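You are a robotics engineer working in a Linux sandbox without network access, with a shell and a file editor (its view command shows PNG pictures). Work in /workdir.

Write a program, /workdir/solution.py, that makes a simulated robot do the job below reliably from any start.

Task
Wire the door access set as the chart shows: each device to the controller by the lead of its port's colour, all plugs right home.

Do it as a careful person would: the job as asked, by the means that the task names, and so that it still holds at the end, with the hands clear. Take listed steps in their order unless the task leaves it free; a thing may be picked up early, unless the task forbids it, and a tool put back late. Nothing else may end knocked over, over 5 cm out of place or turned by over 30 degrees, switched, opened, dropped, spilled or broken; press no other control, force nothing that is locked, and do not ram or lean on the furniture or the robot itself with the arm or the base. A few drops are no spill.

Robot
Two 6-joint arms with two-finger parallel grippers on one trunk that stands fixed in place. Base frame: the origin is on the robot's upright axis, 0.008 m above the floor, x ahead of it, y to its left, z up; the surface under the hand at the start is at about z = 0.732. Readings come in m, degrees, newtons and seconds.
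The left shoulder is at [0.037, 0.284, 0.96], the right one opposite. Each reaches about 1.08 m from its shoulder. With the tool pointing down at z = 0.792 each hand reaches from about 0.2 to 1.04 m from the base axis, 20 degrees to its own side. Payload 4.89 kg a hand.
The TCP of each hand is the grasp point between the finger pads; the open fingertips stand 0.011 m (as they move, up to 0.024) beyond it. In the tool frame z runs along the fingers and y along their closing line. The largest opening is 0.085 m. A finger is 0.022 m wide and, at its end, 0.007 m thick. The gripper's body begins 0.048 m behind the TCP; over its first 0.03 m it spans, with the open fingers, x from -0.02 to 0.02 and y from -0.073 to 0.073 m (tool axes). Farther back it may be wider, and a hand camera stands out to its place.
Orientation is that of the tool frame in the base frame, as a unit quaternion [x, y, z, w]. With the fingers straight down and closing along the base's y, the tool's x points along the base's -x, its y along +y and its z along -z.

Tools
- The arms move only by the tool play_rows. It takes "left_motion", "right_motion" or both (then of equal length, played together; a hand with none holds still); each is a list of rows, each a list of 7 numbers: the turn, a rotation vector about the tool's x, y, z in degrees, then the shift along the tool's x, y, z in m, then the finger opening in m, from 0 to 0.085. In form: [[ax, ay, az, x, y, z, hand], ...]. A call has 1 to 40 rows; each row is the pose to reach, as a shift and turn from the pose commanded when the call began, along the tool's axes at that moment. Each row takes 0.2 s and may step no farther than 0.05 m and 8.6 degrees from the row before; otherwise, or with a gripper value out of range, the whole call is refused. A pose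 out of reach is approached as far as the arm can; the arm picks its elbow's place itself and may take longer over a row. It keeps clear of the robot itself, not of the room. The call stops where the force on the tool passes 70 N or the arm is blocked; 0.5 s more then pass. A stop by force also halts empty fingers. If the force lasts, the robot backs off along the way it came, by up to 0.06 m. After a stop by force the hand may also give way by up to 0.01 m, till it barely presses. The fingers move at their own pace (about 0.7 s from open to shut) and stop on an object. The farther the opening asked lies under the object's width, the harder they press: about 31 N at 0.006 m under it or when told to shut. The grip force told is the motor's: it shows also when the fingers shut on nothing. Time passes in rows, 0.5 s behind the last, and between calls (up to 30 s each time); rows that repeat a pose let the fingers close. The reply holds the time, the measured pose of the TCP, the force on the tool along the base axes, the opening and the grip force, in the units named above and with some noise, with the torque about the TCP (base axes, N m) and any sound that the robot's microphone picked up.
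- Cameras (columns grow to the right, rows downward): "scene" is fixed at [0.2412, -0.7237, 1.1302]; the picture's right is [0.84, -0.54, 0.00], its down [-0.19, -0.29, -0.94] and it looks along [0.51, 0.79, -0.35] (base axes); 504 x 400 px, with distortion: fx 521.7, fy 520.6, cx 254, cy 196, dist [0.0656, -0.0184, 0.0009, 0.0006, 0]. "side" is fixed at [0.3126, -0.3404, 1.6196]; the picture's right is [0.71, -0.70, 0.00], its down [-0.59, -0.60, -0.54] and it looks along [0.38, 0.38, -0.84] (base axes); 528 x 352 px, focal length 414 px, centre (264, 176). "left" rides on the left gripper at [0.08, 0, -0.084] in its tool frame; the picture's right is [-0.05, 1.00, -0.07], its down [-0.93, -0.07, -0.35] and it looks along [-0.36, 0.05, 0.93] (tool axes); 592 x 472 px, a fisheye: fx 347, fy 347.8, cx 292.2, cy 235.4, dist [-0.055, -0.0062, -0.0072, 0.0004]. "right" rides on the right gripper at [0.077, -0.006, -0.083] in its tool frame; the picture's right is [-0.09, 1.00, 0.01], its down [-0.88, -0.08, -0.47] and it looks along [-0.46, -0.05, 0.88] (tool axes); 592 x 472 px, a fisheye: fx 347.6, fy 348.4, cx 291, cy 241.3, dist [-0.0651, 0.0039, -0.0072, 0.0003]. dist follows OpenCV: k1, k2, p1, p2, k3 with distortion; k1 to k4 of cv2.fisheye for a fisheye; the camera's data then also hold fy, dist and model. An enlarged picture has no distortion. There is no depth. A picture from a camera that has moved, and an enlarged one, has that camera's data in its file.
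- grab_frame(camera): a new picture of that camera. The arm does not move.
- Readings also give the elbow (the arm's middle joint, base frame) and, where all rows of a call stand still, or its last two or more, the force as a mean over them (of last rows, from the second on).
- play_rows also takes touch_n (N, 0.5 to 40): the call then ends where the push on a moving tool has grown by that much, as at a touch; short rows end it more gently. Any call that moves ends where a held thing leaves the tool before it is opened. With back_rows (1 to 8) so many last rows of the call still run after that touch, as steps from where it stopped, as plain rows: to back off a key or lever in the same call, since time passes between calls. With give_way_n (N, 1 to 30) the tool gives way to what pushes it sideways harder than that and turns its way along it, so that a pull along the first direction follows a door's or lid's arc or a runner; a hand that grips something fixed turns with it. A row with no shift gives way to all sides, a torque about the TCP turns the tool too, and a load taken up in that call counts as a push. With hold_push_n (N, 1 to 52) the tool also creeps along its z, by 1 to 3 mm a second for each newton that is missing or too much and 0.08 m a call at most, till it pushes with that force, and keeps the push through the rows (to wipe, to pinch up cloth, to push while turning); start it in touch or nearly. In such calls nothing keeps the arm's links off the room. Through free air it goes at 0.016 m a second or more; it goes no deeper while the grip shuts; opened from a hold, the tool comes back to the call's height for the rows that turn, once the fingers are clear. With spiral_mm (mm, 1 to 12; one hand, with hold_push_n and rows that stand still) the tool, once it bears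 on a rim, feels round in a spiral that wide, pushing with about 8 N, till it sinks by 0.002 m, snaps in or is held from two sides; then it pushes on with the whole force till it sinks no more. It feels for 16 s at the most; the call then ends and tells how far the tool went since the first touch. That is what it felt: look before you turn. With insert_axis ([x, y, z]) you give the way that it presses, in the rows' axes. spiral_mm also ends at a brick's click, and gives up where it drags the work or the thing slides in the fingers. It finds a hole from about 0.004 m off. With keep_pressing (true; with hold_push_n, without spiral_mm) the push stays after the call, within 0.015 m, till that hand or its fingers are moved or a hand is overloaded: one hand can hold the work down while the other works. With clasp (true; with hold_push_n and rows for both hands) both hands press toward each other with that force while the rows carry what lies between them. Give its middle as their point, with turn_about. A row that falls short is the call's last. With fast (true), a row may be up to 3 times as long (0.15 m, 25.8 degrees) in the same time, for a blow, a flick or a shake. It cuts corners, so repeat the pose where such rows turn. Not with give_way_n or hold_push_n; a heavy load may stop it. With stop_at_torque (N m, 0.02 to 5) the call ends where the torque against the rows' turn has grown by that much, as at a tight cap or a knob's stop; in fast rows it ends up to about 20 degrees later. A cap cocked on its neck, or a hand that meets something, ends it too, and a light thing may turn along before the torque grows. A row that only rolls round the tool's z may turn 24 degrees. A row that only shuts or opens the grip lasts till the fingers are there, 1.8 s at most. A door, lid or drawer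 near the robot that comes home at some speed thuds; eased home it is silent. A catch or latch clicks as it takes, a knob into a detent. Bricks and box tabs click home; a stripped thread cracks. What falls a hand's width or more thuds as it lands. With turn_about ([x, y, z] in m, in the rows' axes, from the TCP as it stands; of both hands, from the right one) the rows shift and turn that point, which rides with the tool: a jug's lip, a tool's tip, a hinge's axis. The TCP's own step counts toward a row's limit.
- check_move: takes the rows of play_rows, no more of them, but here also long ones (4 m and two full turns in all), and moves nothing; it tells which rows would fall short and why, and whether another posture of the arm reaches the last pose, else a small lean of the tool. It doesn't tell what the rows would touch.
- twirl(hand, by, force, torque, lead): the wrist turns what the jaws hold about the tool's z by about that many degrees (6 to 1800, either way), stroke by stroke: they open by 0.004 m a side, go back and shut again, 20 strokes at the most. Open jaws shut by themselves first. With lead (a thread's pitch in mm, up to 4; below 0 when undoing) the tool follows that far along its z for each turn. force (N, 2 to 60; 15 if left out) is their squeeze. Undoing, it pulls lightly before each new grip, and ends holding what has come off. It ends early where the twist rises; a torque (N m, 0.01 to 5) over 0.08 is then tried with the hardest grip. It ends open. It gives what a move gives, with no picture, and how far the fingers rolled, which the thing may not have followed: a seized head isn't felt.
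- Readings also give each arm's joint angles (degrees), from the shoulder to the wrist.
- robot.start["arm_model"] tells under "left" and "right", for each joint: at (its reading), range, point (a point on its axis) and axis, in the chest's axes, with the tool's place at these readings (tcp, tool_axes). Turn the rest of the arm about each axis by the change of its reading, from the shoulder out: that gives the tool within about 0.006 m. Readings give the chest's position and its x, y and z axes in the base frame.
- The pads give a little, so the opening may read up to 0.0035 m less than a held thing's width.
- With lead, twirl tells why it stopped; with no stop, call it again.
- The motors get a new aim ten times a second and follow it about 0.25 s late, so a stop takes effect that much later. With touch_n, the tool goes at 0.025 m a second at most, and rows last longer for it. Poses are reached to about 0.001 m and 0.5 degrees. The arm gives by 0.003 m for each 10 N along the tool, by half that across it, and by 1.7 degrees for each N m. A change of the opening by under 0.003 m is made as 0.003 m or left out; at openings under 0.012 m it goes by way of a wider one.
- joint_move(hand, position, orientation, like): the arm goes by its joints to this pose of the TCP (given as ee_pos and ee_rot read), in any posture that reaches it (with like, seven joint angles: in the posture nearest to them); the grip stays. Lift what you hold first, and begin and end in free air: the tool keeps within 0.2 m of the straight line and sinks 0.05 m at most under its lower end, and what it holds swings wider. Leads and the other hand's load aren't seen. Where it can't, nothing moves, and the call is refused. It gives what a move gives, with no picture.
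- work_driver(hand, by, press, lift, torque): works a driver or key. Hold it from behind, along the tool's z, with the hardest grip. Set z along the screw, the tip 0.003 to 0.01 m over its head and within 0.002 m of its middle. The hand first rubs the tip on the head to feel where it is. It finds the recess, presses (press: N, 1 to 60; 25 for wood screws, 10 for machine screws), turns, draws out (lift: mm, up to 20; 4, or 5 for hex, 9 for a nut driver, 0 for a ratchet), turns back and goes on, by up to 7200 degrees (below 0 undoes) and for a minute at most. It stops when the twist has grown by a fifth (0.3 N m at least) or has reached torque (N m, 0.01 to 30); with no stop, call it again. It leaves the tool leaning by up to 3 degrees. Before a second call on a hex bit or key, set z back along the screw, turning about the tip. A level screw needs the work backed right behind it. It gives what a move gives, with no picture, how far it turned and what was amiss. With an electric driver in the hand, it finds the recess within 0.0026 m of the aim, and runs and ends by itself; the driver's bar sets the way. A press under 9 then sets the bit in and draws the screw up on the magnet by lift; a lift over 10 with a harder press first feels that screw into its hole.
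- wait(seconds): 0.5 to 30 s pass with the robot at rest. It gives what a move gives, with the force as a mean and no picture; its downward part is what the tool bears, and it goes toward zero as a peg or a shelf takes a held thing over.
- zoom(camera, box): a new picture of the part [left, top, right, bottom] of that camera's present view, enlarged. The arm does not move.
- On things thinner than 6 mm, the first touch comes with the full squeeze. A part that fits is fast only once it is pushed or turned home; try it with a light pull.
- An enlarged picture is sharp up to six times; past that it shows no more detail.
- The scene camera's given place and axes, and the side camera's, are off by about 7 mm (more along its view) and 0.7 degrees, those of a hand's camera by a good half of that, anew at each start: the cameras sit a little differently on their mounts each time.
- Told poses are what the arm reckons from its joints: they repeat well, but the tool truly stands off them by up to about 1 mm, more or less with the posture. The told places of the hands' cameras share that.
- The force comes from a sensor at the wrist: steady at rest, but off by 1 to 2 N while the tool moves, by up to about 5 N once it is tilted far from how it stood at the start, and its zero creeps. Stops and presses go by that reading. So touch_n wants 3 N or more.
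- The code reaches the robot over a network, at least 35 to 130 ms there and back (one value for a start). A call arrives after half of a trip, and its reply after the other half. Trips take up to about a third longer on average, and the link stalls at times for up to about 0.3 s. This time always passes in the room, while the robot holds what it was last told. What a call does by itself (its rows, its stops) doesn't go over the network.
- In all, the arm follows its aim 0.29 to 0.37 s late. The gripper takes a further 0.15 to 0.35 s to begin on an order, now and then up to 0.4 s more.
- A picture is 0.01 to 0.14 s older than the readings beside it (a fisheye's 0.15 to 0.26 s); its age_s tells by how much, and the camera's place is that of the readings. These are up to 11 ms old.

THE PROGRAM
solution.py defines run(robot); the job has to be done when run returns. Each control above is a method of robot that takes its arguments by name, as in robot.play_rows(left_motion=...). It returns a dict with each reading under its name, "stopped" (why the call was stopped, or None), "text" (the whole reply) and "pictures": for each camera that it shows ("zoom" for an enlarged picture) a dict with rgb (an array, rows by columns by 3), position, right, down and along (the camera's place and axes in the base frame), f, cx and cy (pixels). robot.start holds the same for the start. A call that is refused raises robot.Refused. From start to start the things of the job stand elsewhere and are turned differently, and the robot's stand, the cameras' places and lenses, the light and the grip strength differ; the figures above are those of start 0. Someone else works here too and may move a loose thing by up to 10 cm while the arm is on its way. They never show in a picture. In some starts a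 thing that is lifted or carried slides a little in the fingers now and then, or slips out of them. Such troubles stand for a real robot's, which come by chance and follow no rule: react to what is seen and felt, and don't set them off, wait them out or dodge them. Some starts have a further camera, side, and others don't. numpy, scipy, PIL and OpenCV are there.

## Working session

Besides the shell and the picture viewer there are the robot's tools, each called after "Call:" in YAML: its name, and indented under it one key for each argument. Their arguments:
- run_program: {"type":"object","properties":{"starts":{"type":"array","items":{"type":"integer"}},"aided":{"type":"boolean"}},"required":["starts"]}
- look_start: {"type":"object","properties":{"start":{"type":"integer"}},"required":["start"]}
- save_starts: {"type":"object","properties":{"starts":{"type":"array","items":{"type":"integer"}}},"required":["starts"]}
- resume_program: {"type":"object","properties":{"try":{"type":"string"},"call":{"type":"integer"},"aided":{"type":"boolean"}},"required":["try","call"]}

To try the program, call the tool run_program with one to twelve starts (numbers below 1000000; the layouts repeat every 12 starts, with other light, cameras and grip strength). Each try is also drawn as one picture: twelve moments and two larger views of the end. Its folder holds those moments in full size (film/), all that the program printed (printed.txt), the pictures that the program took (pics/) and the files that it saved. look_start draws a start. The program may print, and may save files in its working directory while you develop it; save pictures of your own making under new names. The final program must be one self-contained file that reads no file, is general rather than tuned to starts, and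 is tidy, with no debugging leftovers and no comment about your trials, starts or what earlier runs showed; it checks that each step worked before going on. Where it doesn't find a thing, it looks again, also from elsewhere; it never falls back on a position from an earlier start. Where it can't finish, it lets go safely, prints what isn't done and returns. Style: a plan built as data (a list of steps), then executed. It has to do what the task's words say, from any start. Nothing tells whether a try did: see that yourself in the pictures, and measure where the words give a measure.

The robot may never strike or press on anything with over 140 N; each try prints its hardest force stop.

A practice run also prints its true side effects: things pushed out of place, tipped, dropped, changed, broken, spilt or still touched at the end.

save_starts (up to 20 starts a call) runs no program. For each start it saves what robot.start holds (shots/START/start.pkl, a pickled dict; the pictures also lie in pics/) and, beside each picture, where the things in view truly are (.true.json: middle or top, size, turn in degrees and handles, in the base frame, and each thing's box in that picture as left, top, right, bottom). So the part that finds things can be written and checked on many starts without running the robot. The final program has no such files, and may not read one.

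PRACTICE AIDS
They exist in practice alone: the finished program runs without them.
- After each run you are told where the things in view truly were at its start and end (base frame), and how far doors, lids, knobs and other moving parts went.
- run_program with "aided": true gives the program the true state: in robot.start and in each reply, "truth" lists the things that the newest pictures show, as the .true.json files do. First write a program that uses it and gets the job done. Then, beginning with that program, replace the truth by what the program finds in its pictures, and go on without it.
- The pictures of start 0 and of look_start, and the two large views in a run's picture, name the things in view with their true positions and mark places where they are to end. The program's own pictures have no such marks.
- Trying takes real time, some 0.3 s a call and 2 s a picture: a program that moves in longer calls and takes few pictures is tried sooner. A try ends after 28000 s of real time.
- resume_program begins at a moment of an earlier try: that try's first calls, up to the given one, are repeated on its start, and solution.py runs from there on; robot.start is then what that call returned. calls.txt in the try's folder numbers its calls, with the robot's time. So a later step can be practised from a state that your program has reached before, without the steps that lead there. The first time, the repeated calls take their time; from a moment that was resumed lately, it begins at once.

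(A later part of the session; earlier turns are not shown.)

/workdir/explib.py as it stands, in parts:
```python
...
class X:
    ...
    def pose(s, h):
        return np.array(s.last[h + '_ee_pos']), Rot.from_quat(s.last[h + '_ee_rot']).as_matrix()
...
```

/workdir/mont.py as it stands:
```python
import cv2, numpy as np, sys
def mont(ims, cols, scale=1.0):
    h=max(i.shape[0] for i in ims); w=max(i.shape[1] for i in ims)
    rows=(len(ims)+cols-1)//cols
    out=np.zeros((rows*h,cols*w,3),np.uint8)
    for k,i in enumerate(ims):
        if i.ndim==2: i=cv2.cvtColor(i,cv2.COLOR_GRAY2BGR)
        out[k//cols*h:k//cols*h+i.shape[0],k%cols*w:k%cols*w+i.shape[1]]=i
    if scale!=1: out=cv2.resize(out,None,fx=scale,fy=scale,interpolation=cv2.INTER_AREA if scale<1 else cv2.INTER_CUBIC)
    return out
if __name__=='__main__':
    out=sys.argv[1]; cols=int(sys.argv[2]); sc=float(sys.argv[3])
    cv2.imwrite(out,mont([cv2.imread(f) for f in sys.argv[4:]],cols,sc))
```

View /workdir/v/a.png

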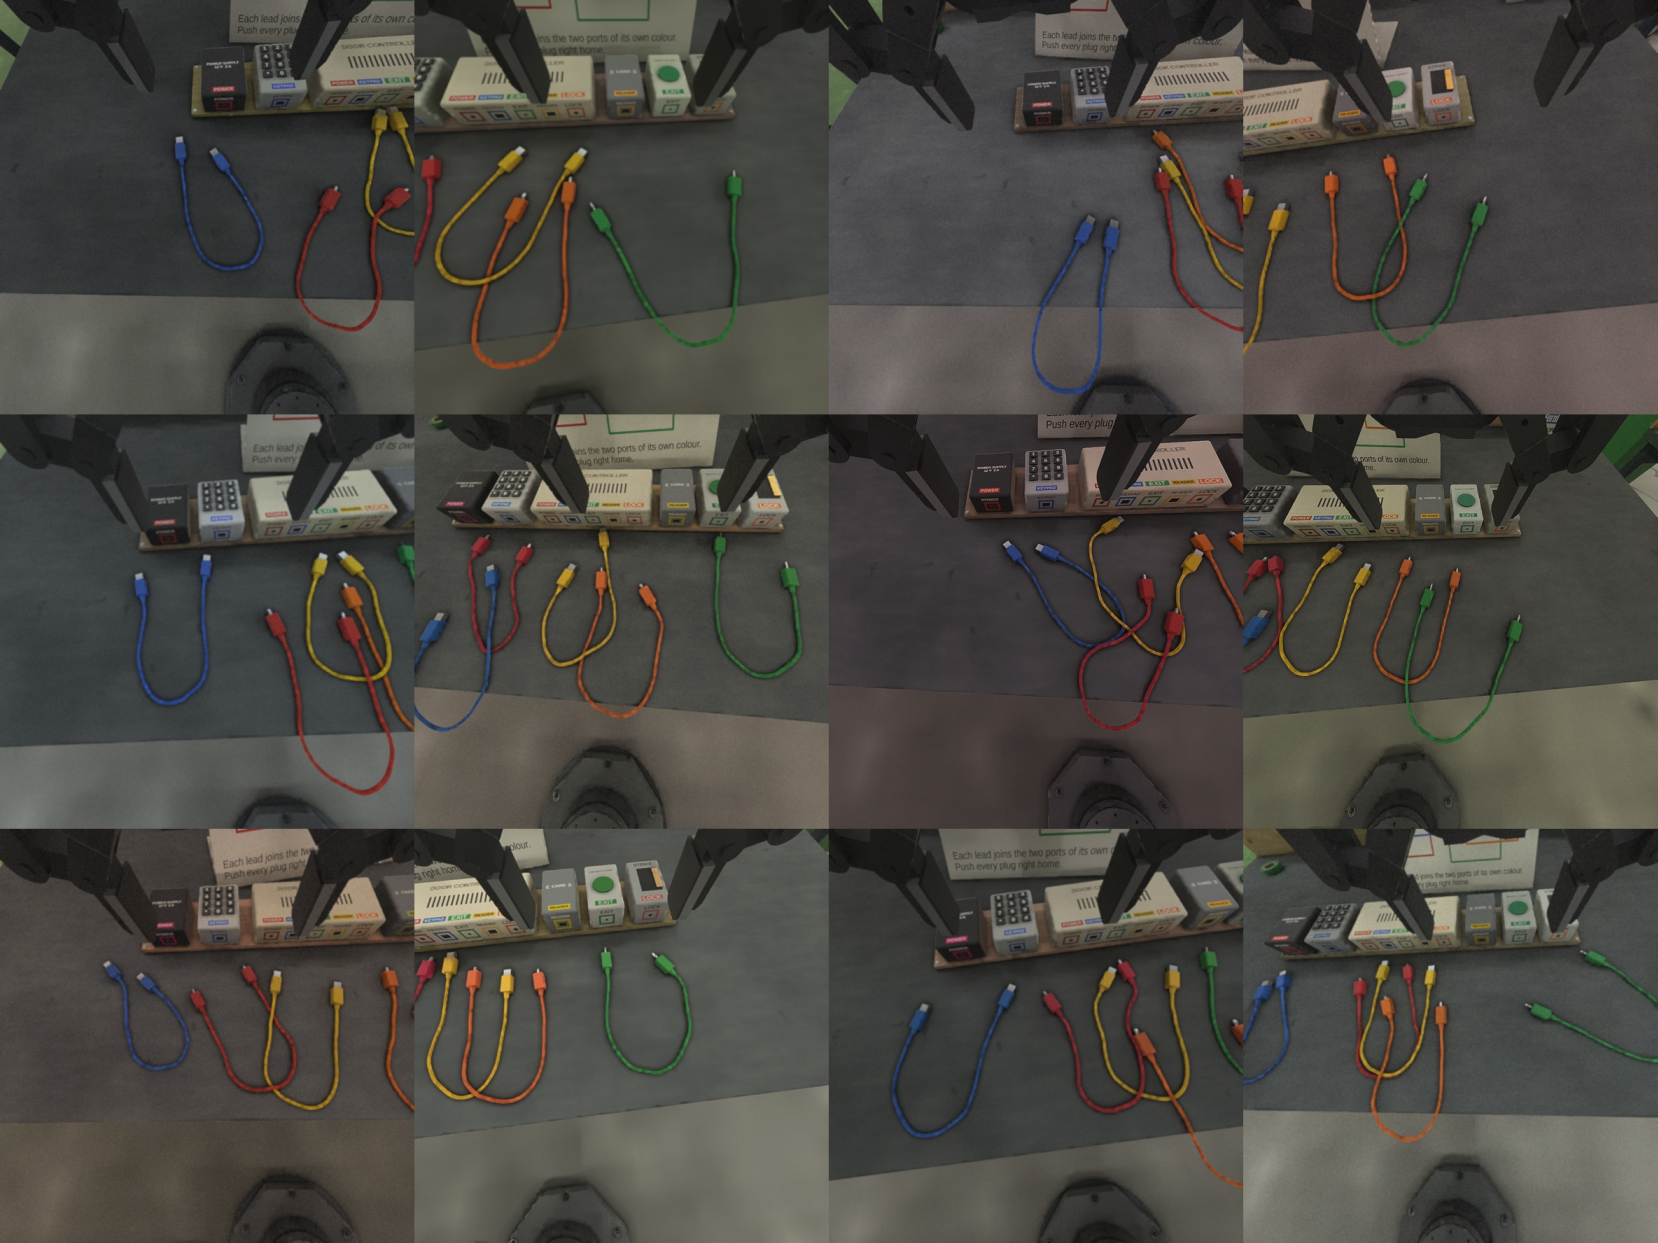

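View /workdir/v/b.png

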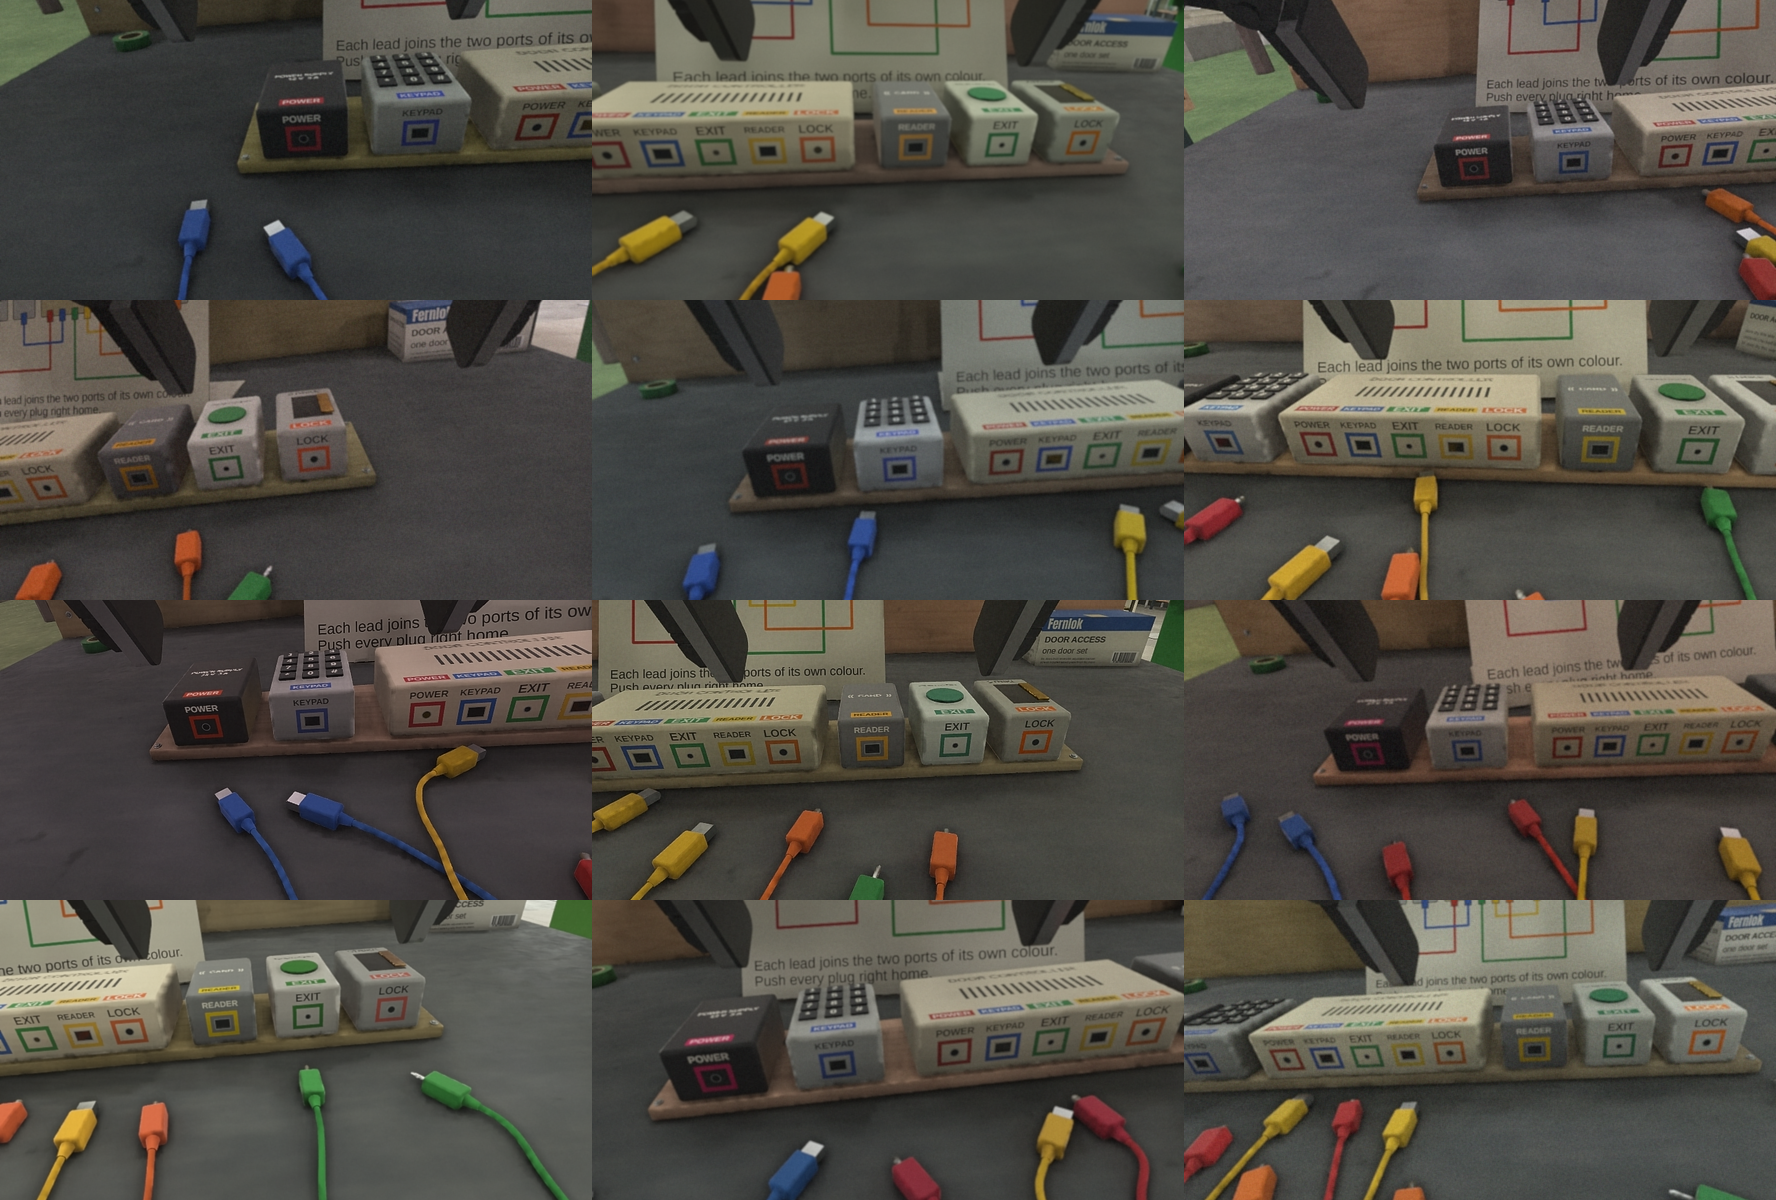

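```bash
cd /workdir; mkdir -p src data; for s in {0..11}; do cp runs/003_start$s/log.pkl data/survey$s.pkl; done; cp runs/002_start0/log.pkl data/close0.pkl
cat > src/a_base.py <<'E'
"""Wires the door access set: every lead joins the two ports of its colour."""
import itertools
from dataclasses import dataclass, field, replace

import cv2
import numpy as np
from scipy import ndimage
from scipy.optimize import least_squares, linear_sum_assignment
from scipy.spatial import ConvexHull, cKDTree
from scipy.spatial.transform import Rotation

HANDS = ("left", "right")
SIDE = {"left": 1.0, "right": -1.0}
HUES = {"red": -2.0, "orange": 22.0, "yellow": 48.0, "green": 132.0, "blue": 218.0}
UP = np.array([0.0, 0.0, 1.0])


# ---------------------------------------------------------------- geometry

def turn(vector):
    """Rotation matrix of a rotation vector in radians."""
    return cv2.Rodrigues(np.asarray(vector, float))[0]


def heading(yaw):
    """Axes (ahead, left, up) of a level thing that is turned by yaw radians."""
    return turn([0.0, 0.0, yaw])


def tool_axes(yaw, lean):
    """Tool axes with a level closing line and the fingers leaning ahead from straight down."""
    return heading(yaw) @ turn([0.0, -lean, 0.0]) @ np.diag([-1.0, 1.0, -1.0])


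def yaw_of(direction):
    return float(np.arctan2(direction[1], direction[0]))


def wrap(angle, full=2 * np.pi):
    return (angle + full / 2) % full - full / 2


def unit(vector):
    return vector / (np.linalg.norm(vector, axis=-1, keepdims=True) + 1e-12)


@dataclass
class Pose:
    at: np.ndarray
    axes: np.ndarray

    def __mul__(self, other):
        return Pose(self.at + self.axes @ other.at, self.axes @ other.axes)

    def inverse(self):
        return Pose(-self.axes.T @ self.at, self.axes.T)

    def out(self, points):
        """Points of this frame in the frame around it."""
        return np.asarray(points, float) @ self.axes.T + self.at

    def into(self, points):
        return (np.asarray(points, float) - self.at) @ self.axes

    def shifted(self, shift):
        return Pose(self.at + np.asarray(shift, float), self.axes)

    def nudged(self, change):
        """The pose after a shift and a turn (six numbers) along its own axes."""
        return self * Pose(np.asarray(change[:3], float), turn(change[3:6]))


class View:
    """One picture with the model of its camera."""

    def __init__(self, picture, hand=None, fix=np.zeros(6)):
        self.rgb = np.ascontiguousarray(picture["rgb"])
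        self.hand = hand
        axes = np.column_stack([picture["right"], picture["down"], picture["along"]])
        self.told = Pose(np.array(picture["position"], float), Rotation.from_matrix(axes).as_matrix())
        self.pose = self.told.nudged(fix)
        self.focal = np.array([picture["f"], picture.get("fy", picture["f"])], float)
        self.centre = np.array([picture["cx"], picture["cy"]], float) - 0.5
        self.fisheye = np.array(picture["dist"], float) if picture.get("model") == "fisheye" else None

    def _bend(self, angle):
        return np.polyval(np.r_[self.fisheye[::-1], 1.0], angle * angle)

    def pixels_of_local(self, local):
        if self.fisheye is None:
            flat = local[..., :2] / np.maximum(local[..., 2:], 1e-4)
        else:
            radius = np.hypot(local[..., 0], local[..., 1]) + 1e-12
            angle = np.minimum(np.arctan2(radius, local[..., 2]), 1.3)
            flat = local[..., :2] * (angle * self._bend(angle) / radius)[..., None]
        return flat * self.focal + self.centre

    def pixels(self, points):
        return self.pixels_of_local(self.pose.into(points))

    def local_rays(self, pixels):
        flat = (np.asarray(pixels, float) - self.centre) / self.focal
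        if self.fisheye is not None:
            radius = np.linalg.norm(flat, axis=-1) + 1e-12
            angle = radius
            for _ in range(10):
                angle = np.minimum(radius / self._bend(angle), 1.3)
            flat = flat * (np.tan(angle) / radius)[..., None]
        return unit(np.concatenate([flat, np.ones_like(flat[..., :1])], -1))

    def rays(self, pixels):
        return self.local_rays(pixels) @ self.pose.axes.T

    def on_level(self, pixels, z):
        rays = self.rays(pixels)
        return self.pose.at + rays * ((z - self.pose.at[2]) / np.minimum(rays[..., 2:], -1e-3))

    def inside(self, pixels, margin=2):
        rows, columns = self.rgb.shape[:2]
        return np.all((pixels >= margin) & (pixels <= np.array([columns, rows]) - 1 - margin), axis=-1)

    def sample(self, points, image=None):
        """The picture's values at a grid of points in the room, and which of them it covers."""
        pixels = self.pixels(points).astype(np.float32)
        image = self.rgb if image is None else image
        values = cv2.remap(image, pixels, None, cv2.INTER_LINEAR, borderMode=cv2.BORDER_REPLICATE)
        return values, self.inside(pixels)


def hue_of(rgb):
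    return float(cv2.cvtColor(np.float32(rgb).reshape(1, 1, 3), cv2.COLOR_RGB2HSV)[0, 0, 0])

E
cat > src/b_ports.py <<'E'

# ---------------------------------------------------------------- finding the ports

FRAME_HALF = 0.0097      # half the side of a port's coloured frame, to the middle of its line
FRAME_LINE = 0.0028      # width of that line
FRAME_CORNERS = np.array([[0, 1, 1], [0, -1, 1], [0, -1, -1], [0, 1, -1]], float)


def upright_grid(plane, half_width, half_height, step):
    across = np.arange(-round(half_width / step), round(half_width / step) + 1) * step
    upward = np.arange(-round(half_height / step), round(half_height / step) + 1) * step
    y, z = np.meshgrid(across, upward)
    return plane.out(np.stack([np.zeros_like(y), y, z], -1))


def frame_response(tint, half):
    """How clearly a square line, half a side given in pixels, differs in tint from both its borders."""
    line = half * FRAME_LINE / FRAME_HALF
    thick, length = max(1, int(line * 0.35) * 2 + 1), int(half * 0.6) * 2 + 1
    steps = []
    for axis, box in ((0, (length, thick)), (1, (thick, length))):
        smooth = cv2.blur(tint, box)
        for sign in (1, -1):
            inner, middle, outer = (np.roll(smooth, sign * int(round(half + k * line)), axis) for k in (-0.9, 0, 1.05))
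            steps += [middle - inner, middle - outer]
    direction = unit(sum(steps))
    return np.min([np.einsum("ijk,ijk->ij", step, direction) for step in steps], axis=0)


def best_frames(rgb, seen, step, scales):
    """Frame response at each pixel of a picture laid on the port plane, and the scale that gave it."""
    tint = np.ascontiguousarray(cv2.cvtColor(np.float32(rgb) / 255, cv2.COLOR_RGB2Lab)[..., 1:])
    responses = np.array([frame_response(tint, FRAME_HALF * scale / step) for scale in scales])
    reach = int(2.4 * FRAME_HALF / step) | 1
    whole = cv2.erode(np.uint8(seen), np.ones((reach, reach), np.uint8), borderValue=0)
    return responses.max(0) * whole, np.asarray(scales)[responses.argmax(0)]


@dataclass
class Sighting:
    """A port's frame in one picture."""
    view: View
    pixel: np.ndarray
    strength: float
    colour: np.ndarray
    distance: float


def spot_frames(view, plane):
    """All square frames that a picture shows near an upright plane."""
    step = 0.0007
    grid = upright_grid(plane, 0.28, 0.07, step)
    rgb, seen = view.sample(grid)
    response, scale = best_frames(rgb, seen, step, np.geomspace(0.72, 1.4, 10))
    peaks = (response == ndimage.maximum_filter(response, int(0.036 / step))) & (response > 2.5)
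    found = []
    for row, column in np.argwhere(peaks):
        half = int(round(FRAME_HALF * scale[row, column] / step))
        square = rgb[row - half:row + half + 1, column - half:column + half + 1]
        if square.shape[:2] != (2 * half + 1, 2 * half + 1):
            continue
        colour = np.median(np.concatenate([square[0], square[-1], square[:, 0], square[:, -1]]), axis=0)
        distance = np.linalg.norm(grid[row, column] - view.pose.at) / scale[row, column]
        found.append(Sighting(view, view.pixels(grid[row, column]), response[row, column], colour, distance))
    return found


def line_middle(profile, guess, width):
    """Middle of a bright line in a profile, halfway between its two flanks."""
    slope = ndimage.gaussian_filter1d(profile, 2.0, order=1)
    flanks = []
    for sign in (1, -1):
        low = int(guess - sign * width * 0.5 - width * 0.55)
        part = sign * slope[max(low, 0):low + int(width * 1.1)]
        top = int(part.argmax())
        if low < 0 or top in (0, len(part) - 1) or part[top] < 0.03:
            return None
        weights = np.clip(part - part[top] / 2, 0, None) * (abs(np.arange(len(part)) - top) < width / 3)
        flanks.append(low + weights @ np.arange(len(part)) / weights.sum())
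    return np.mean(flanks) if 0.7 * width < flanks[1] - flanks[0] < 1.3 * width else None


def frame_corners(view, port, slack=0.005):
    """Pixels of the four corners of the frame that is expected at this pose, or None."""
    step = 0.0004
    grid = upright_grid(port, 0.014 + slack, 0.014 + slack, step)
    rgb, seen = view.sample(grid, cv2.GaussianBlur(view.rgb, (0, 0), 1.0))
    response, scale = best_frames(rgb, seen, step, np.linspace(0.88, 1.12, 7))
    row, column = np.unravel_index(response.argmax(), response.shape)
    if response[row, column] < 2.5:
        return None
    port, half = Pose(grid[row, column], port.axes), FRAME_HALF * scale[row, column]
    step, reach = 0.0001, 40
    picture = np.float32(view.rgb)
    lines = []
    for normal in np.array([[0, 1, 0], [0, 0, 1], [0, -1, 0], [0, 0, -1]], float):
        along = np.cross([1.0, 0, 0], normal)
        places = np.linspace(-0.72, 0.72, 96) * half
        offsets = half + np.arange(-reach, reach + 1) * step
        strip, seen = view.sample(port.out(places[:, None, None] * along + offsets[None, :, None] * normal), picture)
        if not seen[:, 15:-15].all():
            return None
        strip = strip.reshape(12, 8, -1, 3).mean(1)
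        ground = np.median(strip[:, np.r_[14:19, -19:-14]].reshape(-1, 3), axis=0)
        contrast = np.median(strip[:, reach - 4:reach + 5].reshape(-1, 3), axis=0) - ground
        weigh = contrast - 0.6 * contrast.mean()
        middles = [line_middle(profile, reach, FRAME_LINE / step) for profile in (strip - ground) @ weigh / (contrast @ weigh + 1e-9)]
        points = np.array([(place, half + (middle - reach) * step)
                           for place, middle in zip(places.reshape(12, 8).mean(1), middles) if middle is not None])
        if len(points) < 9:
            return None
        misfit = abs(np.polyval(np.polyfit(*points.T, 1), points[:, 0]) - points[:, 1])
        if np.median(misfit) > 0.00015:
            return None
        slant, offset = np.polyfit(*points[np.argsort(misfit)[:-2]].T, 1)
        lines.append(((normal - slant * along)[1:], offset))
    corners = [np.linalg.solve([a[0], b[0]], [a[1], b[1]]) for a, b in zip(lines, lines[1:] + lines[:1])]
    return view.pixels(port.out(np.c_[np.zeros(4), corners]))

E
cat > build.sh <<'E'
cat src/[a-y]_*.py > core.py
E
sh build.sh; cat > t1.py <<'E'
from core import *
import pickle,time
for s in range(12):
    L=pickle.load(open(f'data/survey{s}.pkl','rb'))
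    zt=min(t['foot_top_z'][0] for t in L[0]['rd']['truth'] if 'foot_top_z' in t)
    for l in L:
        if l['tag'].startswith('front'):
            v=View(l['pic']); t=time.time()
            S=spot_frames(v,Pose(np.array([0.89,v.pose.at[1],0.765]),np.eye(3)))
            out=[]
            for q in S:
                P=v.pose.at+v.rays(q.pixel)*q.distance
                P2=v.on_level(q.pixel,zt+0.026)
                out.append((-P2[1],'(%d %d z%d s%d h%d)'%(P2[0]*1000,P2[1]*1000,(P[2]-zt)*1000,q.strength,hue_of(q.colour))))
            print(s,l['cam'][0],l['tag'][5:],' '.join(o[1] for o in sorted(out)))
print(time.time()-t)
E
python3 t1.py
```

```text
0 l  (878 84 z58 s2 h239)
0 l z (883 184 z51 s4 h354)
0 r  (867 10 z52 s3 h6) (867 -30 z52 s8 h225) (865 -72 z51 s3 h116) (864 -113 z50 s4 h43) (859 -237 z57 s5 h52) (856 -315 z56 s3 h126)
0 r z (868 11 z53 s7 h8) (867 -30 z52 s6 h221) (866 -71 z51 s4 h122) (864 -113 z50 s3 h47) (862 -154 z49 s3 h26) (860 -236 z58 s5 h58) (856 -315 z56 s3 h128)
1 l  (873 224 z52 s3 h1) (879 124 z46 s4 h234) (887 27 z50 s4 h15) (890 -12 z51 s2 h240)
1 l z (880 124 z46 s3 h231) (888 26 z50 s3 h12) (891 -14 z42 s5 h221) (895 -57 z44 s3 h92)
1 r  (898 9 z54 s2 h226) (926 -369 z48 s4 h30)
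1 r z (928 -369 z49 s7 h31)
2 l  
2 l z (922 197 z50 s3 h358)
2 r  (897 -63 z47 s2 h95) (881 -383 z49 s3 h3)
2 r z (896 -102 z46 s3 h39)
3 l  (871 216 z43 s5 h11)
3 l z (871 216 z43 s6 h6) (873 178 z44 s6 h231) (875 140 z45 s3 h108) (877 101 z46 s3 h41) (879 62 z37 s6 h21) (883 -18 z39 s4 h32)
3 r  (888 -13 z52 s3 h33)
3 r z (889 -12 z52 s2 h31)
4 l  
4 l z 
4 r  (891 -153 z44 s4 h54)
4 r z (892 -308 z44 s2 h28)
5 l  (897 83 z56 s3 h225) (895 -8 z55 s6 h7) (894 -50 z55 s5 h226) (892 -92 z54 s2 h98)
5 l z (901 182 z58 s4 h343) (898 84 z57 s4 h215) (896 -8 z56 s5 h6) (895 -50 z55 s6 h218)
5 r  (890 18 z53 s2 h8) (889 -25 z52 s6 h234) (888 -68 z52 s2 h98) (887 -111 z51 s3 h40) (885 -153 z60 s2 h19) (883 -237 z59 s6 h44) (881 -317 z58 s3 h107) (879 -397 z57 s2 h15)
5 r z (891 19 z53 s6 h10) (890 -24 z53 s8 h221) (889 -67 z52 s4 h104) (888 -110 z52 s3 h43) (887 -153 z51 s2 h23) (884 -236 z59 s3 h49)
6 l  (903 253 z39 s7 h4)
6 l z (903 253 z39 s5 h6) (878 -14 z46 s2 h100)
6 r  (888 73 z31 s2 h0) (883 32 z39 s3 h229) (877 -43 z36 s3 h42) (874 -81 z44 s4 h15) (867 -167 z40 s5 h30)
6 r z (888 73 z31 s6 h359) (886 35 z29 s3 h232) (881 -4 z37 s4 h114) (877 -43 z36 s5 h38) (874 -82 z44 s3 h15) (868 -166 z40 s8 h28)
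7 l  (904 252 z58 s4 h344) (904 148 z58 s3 h212) (904 49 z58 s6 h15) (904 5 z58 s7 h225) (904 -39 z58 s3 h94)
7 l z (905 252 z59 s6 h343) (905 149 z59 s2 h212) (905 49 z59 s3 h12) (905 5 z59 s3 h224) (904 -83 z58 s3 h43)
7 r  (894 32 z53 s5 h227) (893 -9 z53 s2 h113) (893 -51 z53 s2 h46) (891 -93 z52 s4 h26) (890 -176 z52 s7 h39) (889 -255 z51 s2 h138) (888 -333 z50 s7 h20)
7 r z (894 32 z53 s3 h216) (894 -8 z53 s3 h115) (893 -51 z53 s3 h46) (893 -92 z53 s3 h24) (891 -175 z52 s2 h37) (888 -333 z50 s5 h23)
8 l  
8 l z 
8 r  
8 r z 
9 l  (880 293 z46 s3 h355) (891 101 z42 s6 h13) (894 61 z43 s7 h222)
9 l z (880 293 z46 s3 h348) (886 196 z49 s3 h212) (894 62 z43 s2 h222) (899 -19 z46 s2 h40)
9 r  (916 -279 z43 s4 h15)
9 r z (913 -200 z42 s2 h109) (917 -279 z44 s6 h9)
10 l  (875 117 z45 s4 h10) (879 77 z47 s4 h220) (882 38 z38 s3 h107) (885 -1 z40 s3 h47)
10 l z (875 118 z45 s3 h8) (879 79 z47 s2 h228) (882 38 z38 s2 h110) (885 0 z40 s3 h44) (889 -40 z42 s3 h24)
10 r  (902 -260 z39 s6 h32)
10 r z (903 -260 z40 s11 h30)
11 l  (895 153 z54 s3 h224) (894 17 z53 s4 h220) (894 -23 z53 s3 h100) (894 -105 z44 s3 h23)
11 l z (896 251 z54 s4 h358) (895 60 z54 s4 h16) (895 17 z54 s2 h221) (894 -65 z53 s4 h51)
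11 r  (900 -332 z56 s3 h20)
11 r z (906 41 z49 s2 h224)
0.1727306842803955
```

```bash
cd /workdir; cat > t2.py <<'E'
from core import *
from mont import mont
import pickle,time
L=pickle.load(open('data/close0.pkl','rb'))
def tri(obs):
    A=np.zeros((3,3));b=np.zeros(3)
    for v,p in obs:
        d=v.rays(np.array(p,float));M=np.eye(3)-np.outer(d,d);A+=M;b+=M@v.pose.at
    return np.linalg.solve(A,b)
V=[View(l['pic']) for l in L]
red=tri([(V[1],(706.5-592,383)),(V[4],(963-592,988-592))]);print(red)
gr=tri([(V[2],(1530-1184,417)),(V[4],(694.5-592,1005-592))]);print(gr)
yaw=yaw_of(red-gr)-np.pi/2;print(np.degrees(yaw))
P=Pose((red+gr)/2,heading(yaw))
g=upright_grid(P,0.065,0.025,0.0001)
im,_=V[4].sample(g);im=im[::-1,::-1,::-1].copy()
for k in range(0,1300,50): cv2.line(im,(k,0),(k,12 if k%100 else 25),(255,255,255),1)
for k in range(0,500,50): cv2.line(im,(0,k),(12,k),(255,255,255),1)
cv2.imwrite('v/a.png',im)
E
python3 t2.py
```

```text
[0.85791051 0.00212184 0.76913483]
[ 0.85524403 -0.07590813  0.7688826 ]
-1.9571772190893546
```

View /workdir/v/a.png

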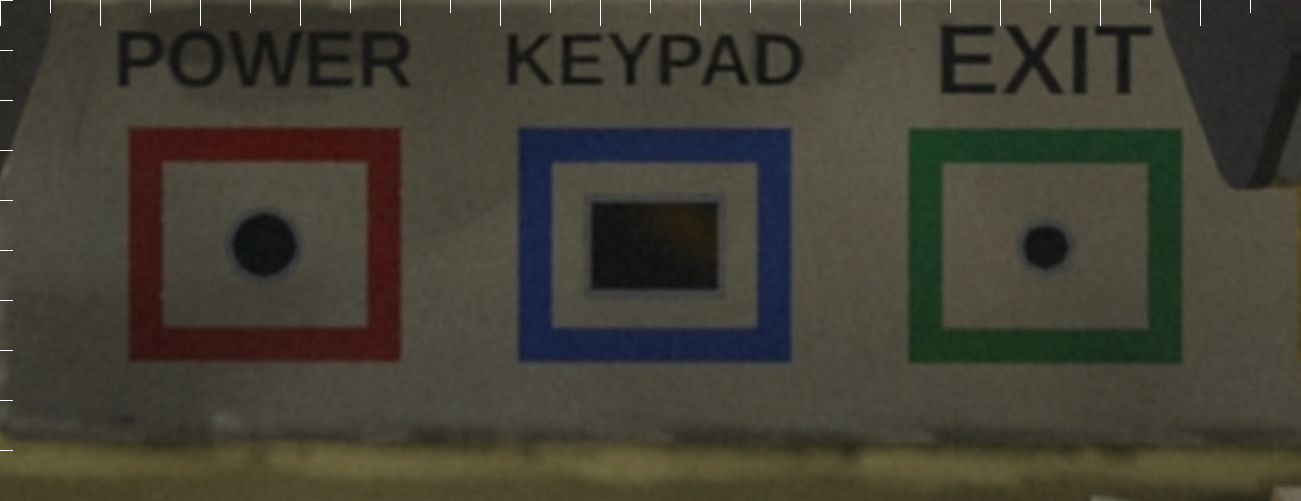

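```bash
cd /workdir; python3 - <<'E'
s=open('src/b_ports.py').read()
s=s.replace('''FRAME_HALF = 0.0097      # half the side of a port's coloured frame, to the middle of its line
FRAME_LINE = 0.0028      # width of that line
FRAME_CORNERS = np.array([[0, 1, 1], [0, -1, 1], [0, -1, -1], [0, 1, -1]], float)
''','''FRAME_HALF = np.array([0.0, 0.01225, 0.01025])   # half a port's coloured frame, to the middle of its line
FRAME_LINE = 0.0035                              # width of that line
FRAME_CORNERS = np.array([[0, 1, 1], [0, -1, 1], [0, -1, -1], [0, 1, -1]]) * FRAME_HALF
''')
a=s.index('def frame_response'); b=s.index('@dataclass\nclass Sighting')
s=s[:a]+'''def frame_response(tint, per_metre):
    """How clearly a line in the shape of a frame differs in tint from both its borders."""
    line = FRAME_LINE * per_metre
    wide, high = FRAME_HALF[1:] * per_metre
    thick = int(line * 0.3) * 2 + 1
    steps = []
    for axis, half, box in ((0, high, (int(wide * 0.6) * 2 + 1, thick)), (1, wide, (thick, int(high * 0.6) * 2 + 1))):
        smooth = cv2.blur(tint, box)
        for sign in (1, -1):
            inner, middle, outer = (np.roll(smooth, sign * int(round(half + k * line)), axis) for k in (-0.95, 0, 1.05))
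            steps += [middle - inner, middle - outer]
    direction = unit(sum(steps))
    return np.min([np.einsum("ijk,ijk->ij", step, direction) for step in steps], axis=0)


def best_frames(rgb, seen, step, scales):
    """Frame response at each pixel of a picture laid on the port plane, and the scale that gave it."""
    tint = np.ascontiguousarray(cv2.cvtColor(np.float32(rgb) / 255, cv2.COLOR_RGB2Lab)[..., 1:])
    responses = np.array([frame_response(tint, scale / step) for scale in scales])
    reach = int(2.2 * FRAME_HALF[1] / step) | 1
    whole = cv2.erode(np.uint8(seen), np.ones((reach, reach), np.uint8), borderValue=0)
    return responses.max(0) * whole, np.asarray(scales)[responses.argmax(0)]


'''+s[b:]
s=s.replace('''    step = 0.0007
    grid = upright_grid(plane, 0.28''','''    step = 0.0008
    grid = upright_grid(plane, 0.28''')
s=s.replace('''        half = int(round(FRAME_HALF * scale[row, column] / step))
        square = rgb[row - half:row + half + 1, column - half:column + half + 1]
        if square.shape[:2] != (2 * half + 1, 2 * half + 1):
            continue
        colour = np.median(np.concatenate([square[0], square[-1], square[:, 0], square[:, -1]]), axis=0)
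''','''        wide, high = np.rint(FRAME_HALF[1:] * scale[row, column] / step).astype(int)
        patch = rgb[row - high:row + high + 1, column - wide:column + wide + 1]
        if patch.shape[:2] != (2 * high + 1, 2 * wide + 1):
            continue
        colour = np.median(np.concatenate([patch[0], patch[-1], patch[:, 0], patch[:, -1]]), axis=0)
''').replace('All square frames','All port frames').replace('int(0.036 / step)','int(0.045 / step)')
s=s.replace('upright_grid(port, 0.014 + slack, 0.014 + slack, step)','upright_grid(port, 0.016 + slack, 0.016 + slack, step)')
s=s.replace('port, half = Pose(grid[row, column], port.axes), FRAME_HALF * scale[row, column]','port, halves = Pose(grid[row, column], port.axes), FRAME_HALF * scale[row, column]')
s=s.replace('step, reach = 0.0001, 40','step, reach = 0.0001, 45')
s=s.replace('''        places = np.linspace(-0.72, 0.72, 96) * half
''','''        half = abs(normal @ halves)
        places = np.linspace(-0.74, 0.74, 96) * abs(along @ halves)
''')
open('src/b_ports.py','w').write(s)
E
sh build.sh; sed -i 's/zt+0.026/zt+0.034/; s/startswith(.front.)/__eq__("frontz")/' t1.py; python3 t1.py
```

```text
0 l z (870 183 z27 s12 h355) (866 88 z37 s14 h233) (863 -1 z46 s12 h9)
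0 r z (857 1 z31 s12 h6) (856 -36 z30 s18 h223) (854 -76 z40 s8 h125) (853 -115 z39 s14 h46) (851 -155 z38 s14 h24) (848 -234 z36 s30 h58) (846 -309 z34 s13 h129) (843 -385 z32 s25 h8)
1 l z (861 222 z33 s13 h358) (868 126 z37 s11 h228) (874 34 z30 s9 h10) (877 -3 z21 s9 h220) (879 -43 z23 s6 h94)
1 r z (883 1 z36 s13 h220) (886 -38 z37 s8 h110) (889 -79 z39 s12 h43) (892 -119 z30 s11 h21) (899 -202 z34 s14 h35) (904 -279 z26 s7 h126) (911 -358 z29 s13 h30)
2 l z (909 196 z28 s11 h359) (907 101 z39 s8 h221) (904 8 z37 s11 h3) (903 -29 z24 s15 h227)
2 r z (889 9 z28 s10 h4) (886 -29 z26 s15 h227) (885 -67 z25 s9 h114) (882 -106 z24 s13 h40) (881 -144 z23 s11 h18) (877 -224 z32 s20 h49) (873 -298 z30 s10 h127) (869 -372 z27 s15 h9)
3 l z (855 299 z17 s15 h232) (859 214 z20 s14 h3) (861 177 z21 s17 h226) (863 141 z23 s11 h122) (865 103 z24 s10 h42) (866 67 z13 s14 h20) (870 -7 z15 s17 h33)
3 r z (871 58 z28 s11 h20) (876 -20 z31 s13 h32) (881 -94 z34 s9 h116) (884 -168 z25 s18 h11)
4 l z (888 267 z28 s11 h6) (888 172 z39 s13 h228) (887 83 z27 s9 h11) (887 42 z27 s13 h226) (887 3 z38 s6 h126) (886 -36 z26 s10 h50)
4 r z (878 38 z33 s16 h223) (878 0 z33 s7 h143) (878 -38 z21 s12 h57) (878 -77 z33 s11 h28) (878 -154 z21 s16 h55) (880 -228 z34 s9 h146) (880 -302 z22 s14 h29)
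5 l z (887 182 z38 s19 h343) (884 88 z37 s15 h214) (882 0 z35 s19 h4) (880 -38 z34 s22 h219)
5 r z (878 9 z33 s12 h7) (876 -31 z32 s14 h218) (875 -72 z31 s9 h108) (874 -113 z30 s11 h41) (873 -154 z30 s13 h22) (871 -234 z40 s19 h48) (869 -311 z38 s10 h117)
6 l z (890 250 z17 s17 h6) (880 159 z23 s10 h236) (872 68 z29 s13 h358) (869 31 z27 s17 h225) (865 -4 z25 s13 h115)
6 r z (873 59 z7 s9 h357) (871 24 z5 s8 h226) (867 -13 z15 s9 h116) (864 -49 z13 s9 h37) (862 -85 z23 s10 h15) (854 -166 z18 s12 h28) (850 -240 z26 s12 h115) (842 -315 z33 s16 h21)
7 l z (890 249 z40 s14 h343) (890 150 z40 s7 h213) (890 55 z40 s10 h11) (890 14 z40 s14 h224) (890 -28 z40 s8 h111) (890 -70 z40 s10 h44)
7 r z (880 22 z34 s18 h221) (879 -17 z33 s9 h122) (879 -57 z33 s14 h47) (877 -98 z33 s12 h25) (876 -175 z32 s18 h37) (875 -250 z31 s7 h140) (873 -324 z30 s22 h22)
8 l z (895 312 z19 s9 h341) (895 217 z31 s8 h226) (894 125 z31 s8 h10) (894 86 z31 s11 h234) (894 48 z31 s7 h94) (892 10 z30 s10 h40) (892 -28 z30 s9 h21)
8 r z (891 80 z29 s14 h234) (891 42 z29 s8 h104) (891 4 z29 s12 h40) (891 -34 z29 s13 h21) (891 -115 z29 s14 h49) (890 -190 z16 s7 h130) (890 -265 z16 s18 h28)
9 l z (866 286 z26 s13 h349) (872 194 z30 s11 h208) (877 106 z22 s13 h4) (879 67 z23 s16 h220) (881 30 z24 s11 h106) (884 -9 z15 s12 h41) (887 -48 z17 s11 h20)
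9 r z (884 28 z26 s13 h110) (885 -10 z27 s16 h41) (888 -47 z28 s17 h19) (893 -125 z31 s28 h50) (896 -198 z22 s13 h109) (902 -273 z25 s13 h8)
10 l z (849 302 z25 s14 h340) (856 210 z30 s10 h226) (862 120 z23 s10 h7) (866 82 z25 s11 h225) (870 45 z28 s5 h111) (872 7 z18 s10 h44) (876 -30 z20 s8 h23)
10 r z (867 41 z26 s9 h122) (869 4 z27 s12 h48) (873 -33 z30 s12 h24) (878 -111 z21 s21 h42) (884 -183 z12 s9 h134) (889 -256 z16 s20 h28)
11 l z (881 247 z35 s15 h358) (881 153 z35 s11 h222) (880 65 z34 s13 h10) (880 26 z34 s18 h222) (880 -13 z34 s8 h128) (880 -53 z34 s14 h51)
11 r z (890 69 z29 s9 h14) (890 29 z29 s14 h224) (890 -11 z29 s6 h111) (890 -51 z40 s11 h48) (889 -91 z28 s10 h26) (889 -171 z39 s18 h47) (887 -247 z38 s6 h139) (886 -323 z27 s20 h24)
0.13146424293518066
```

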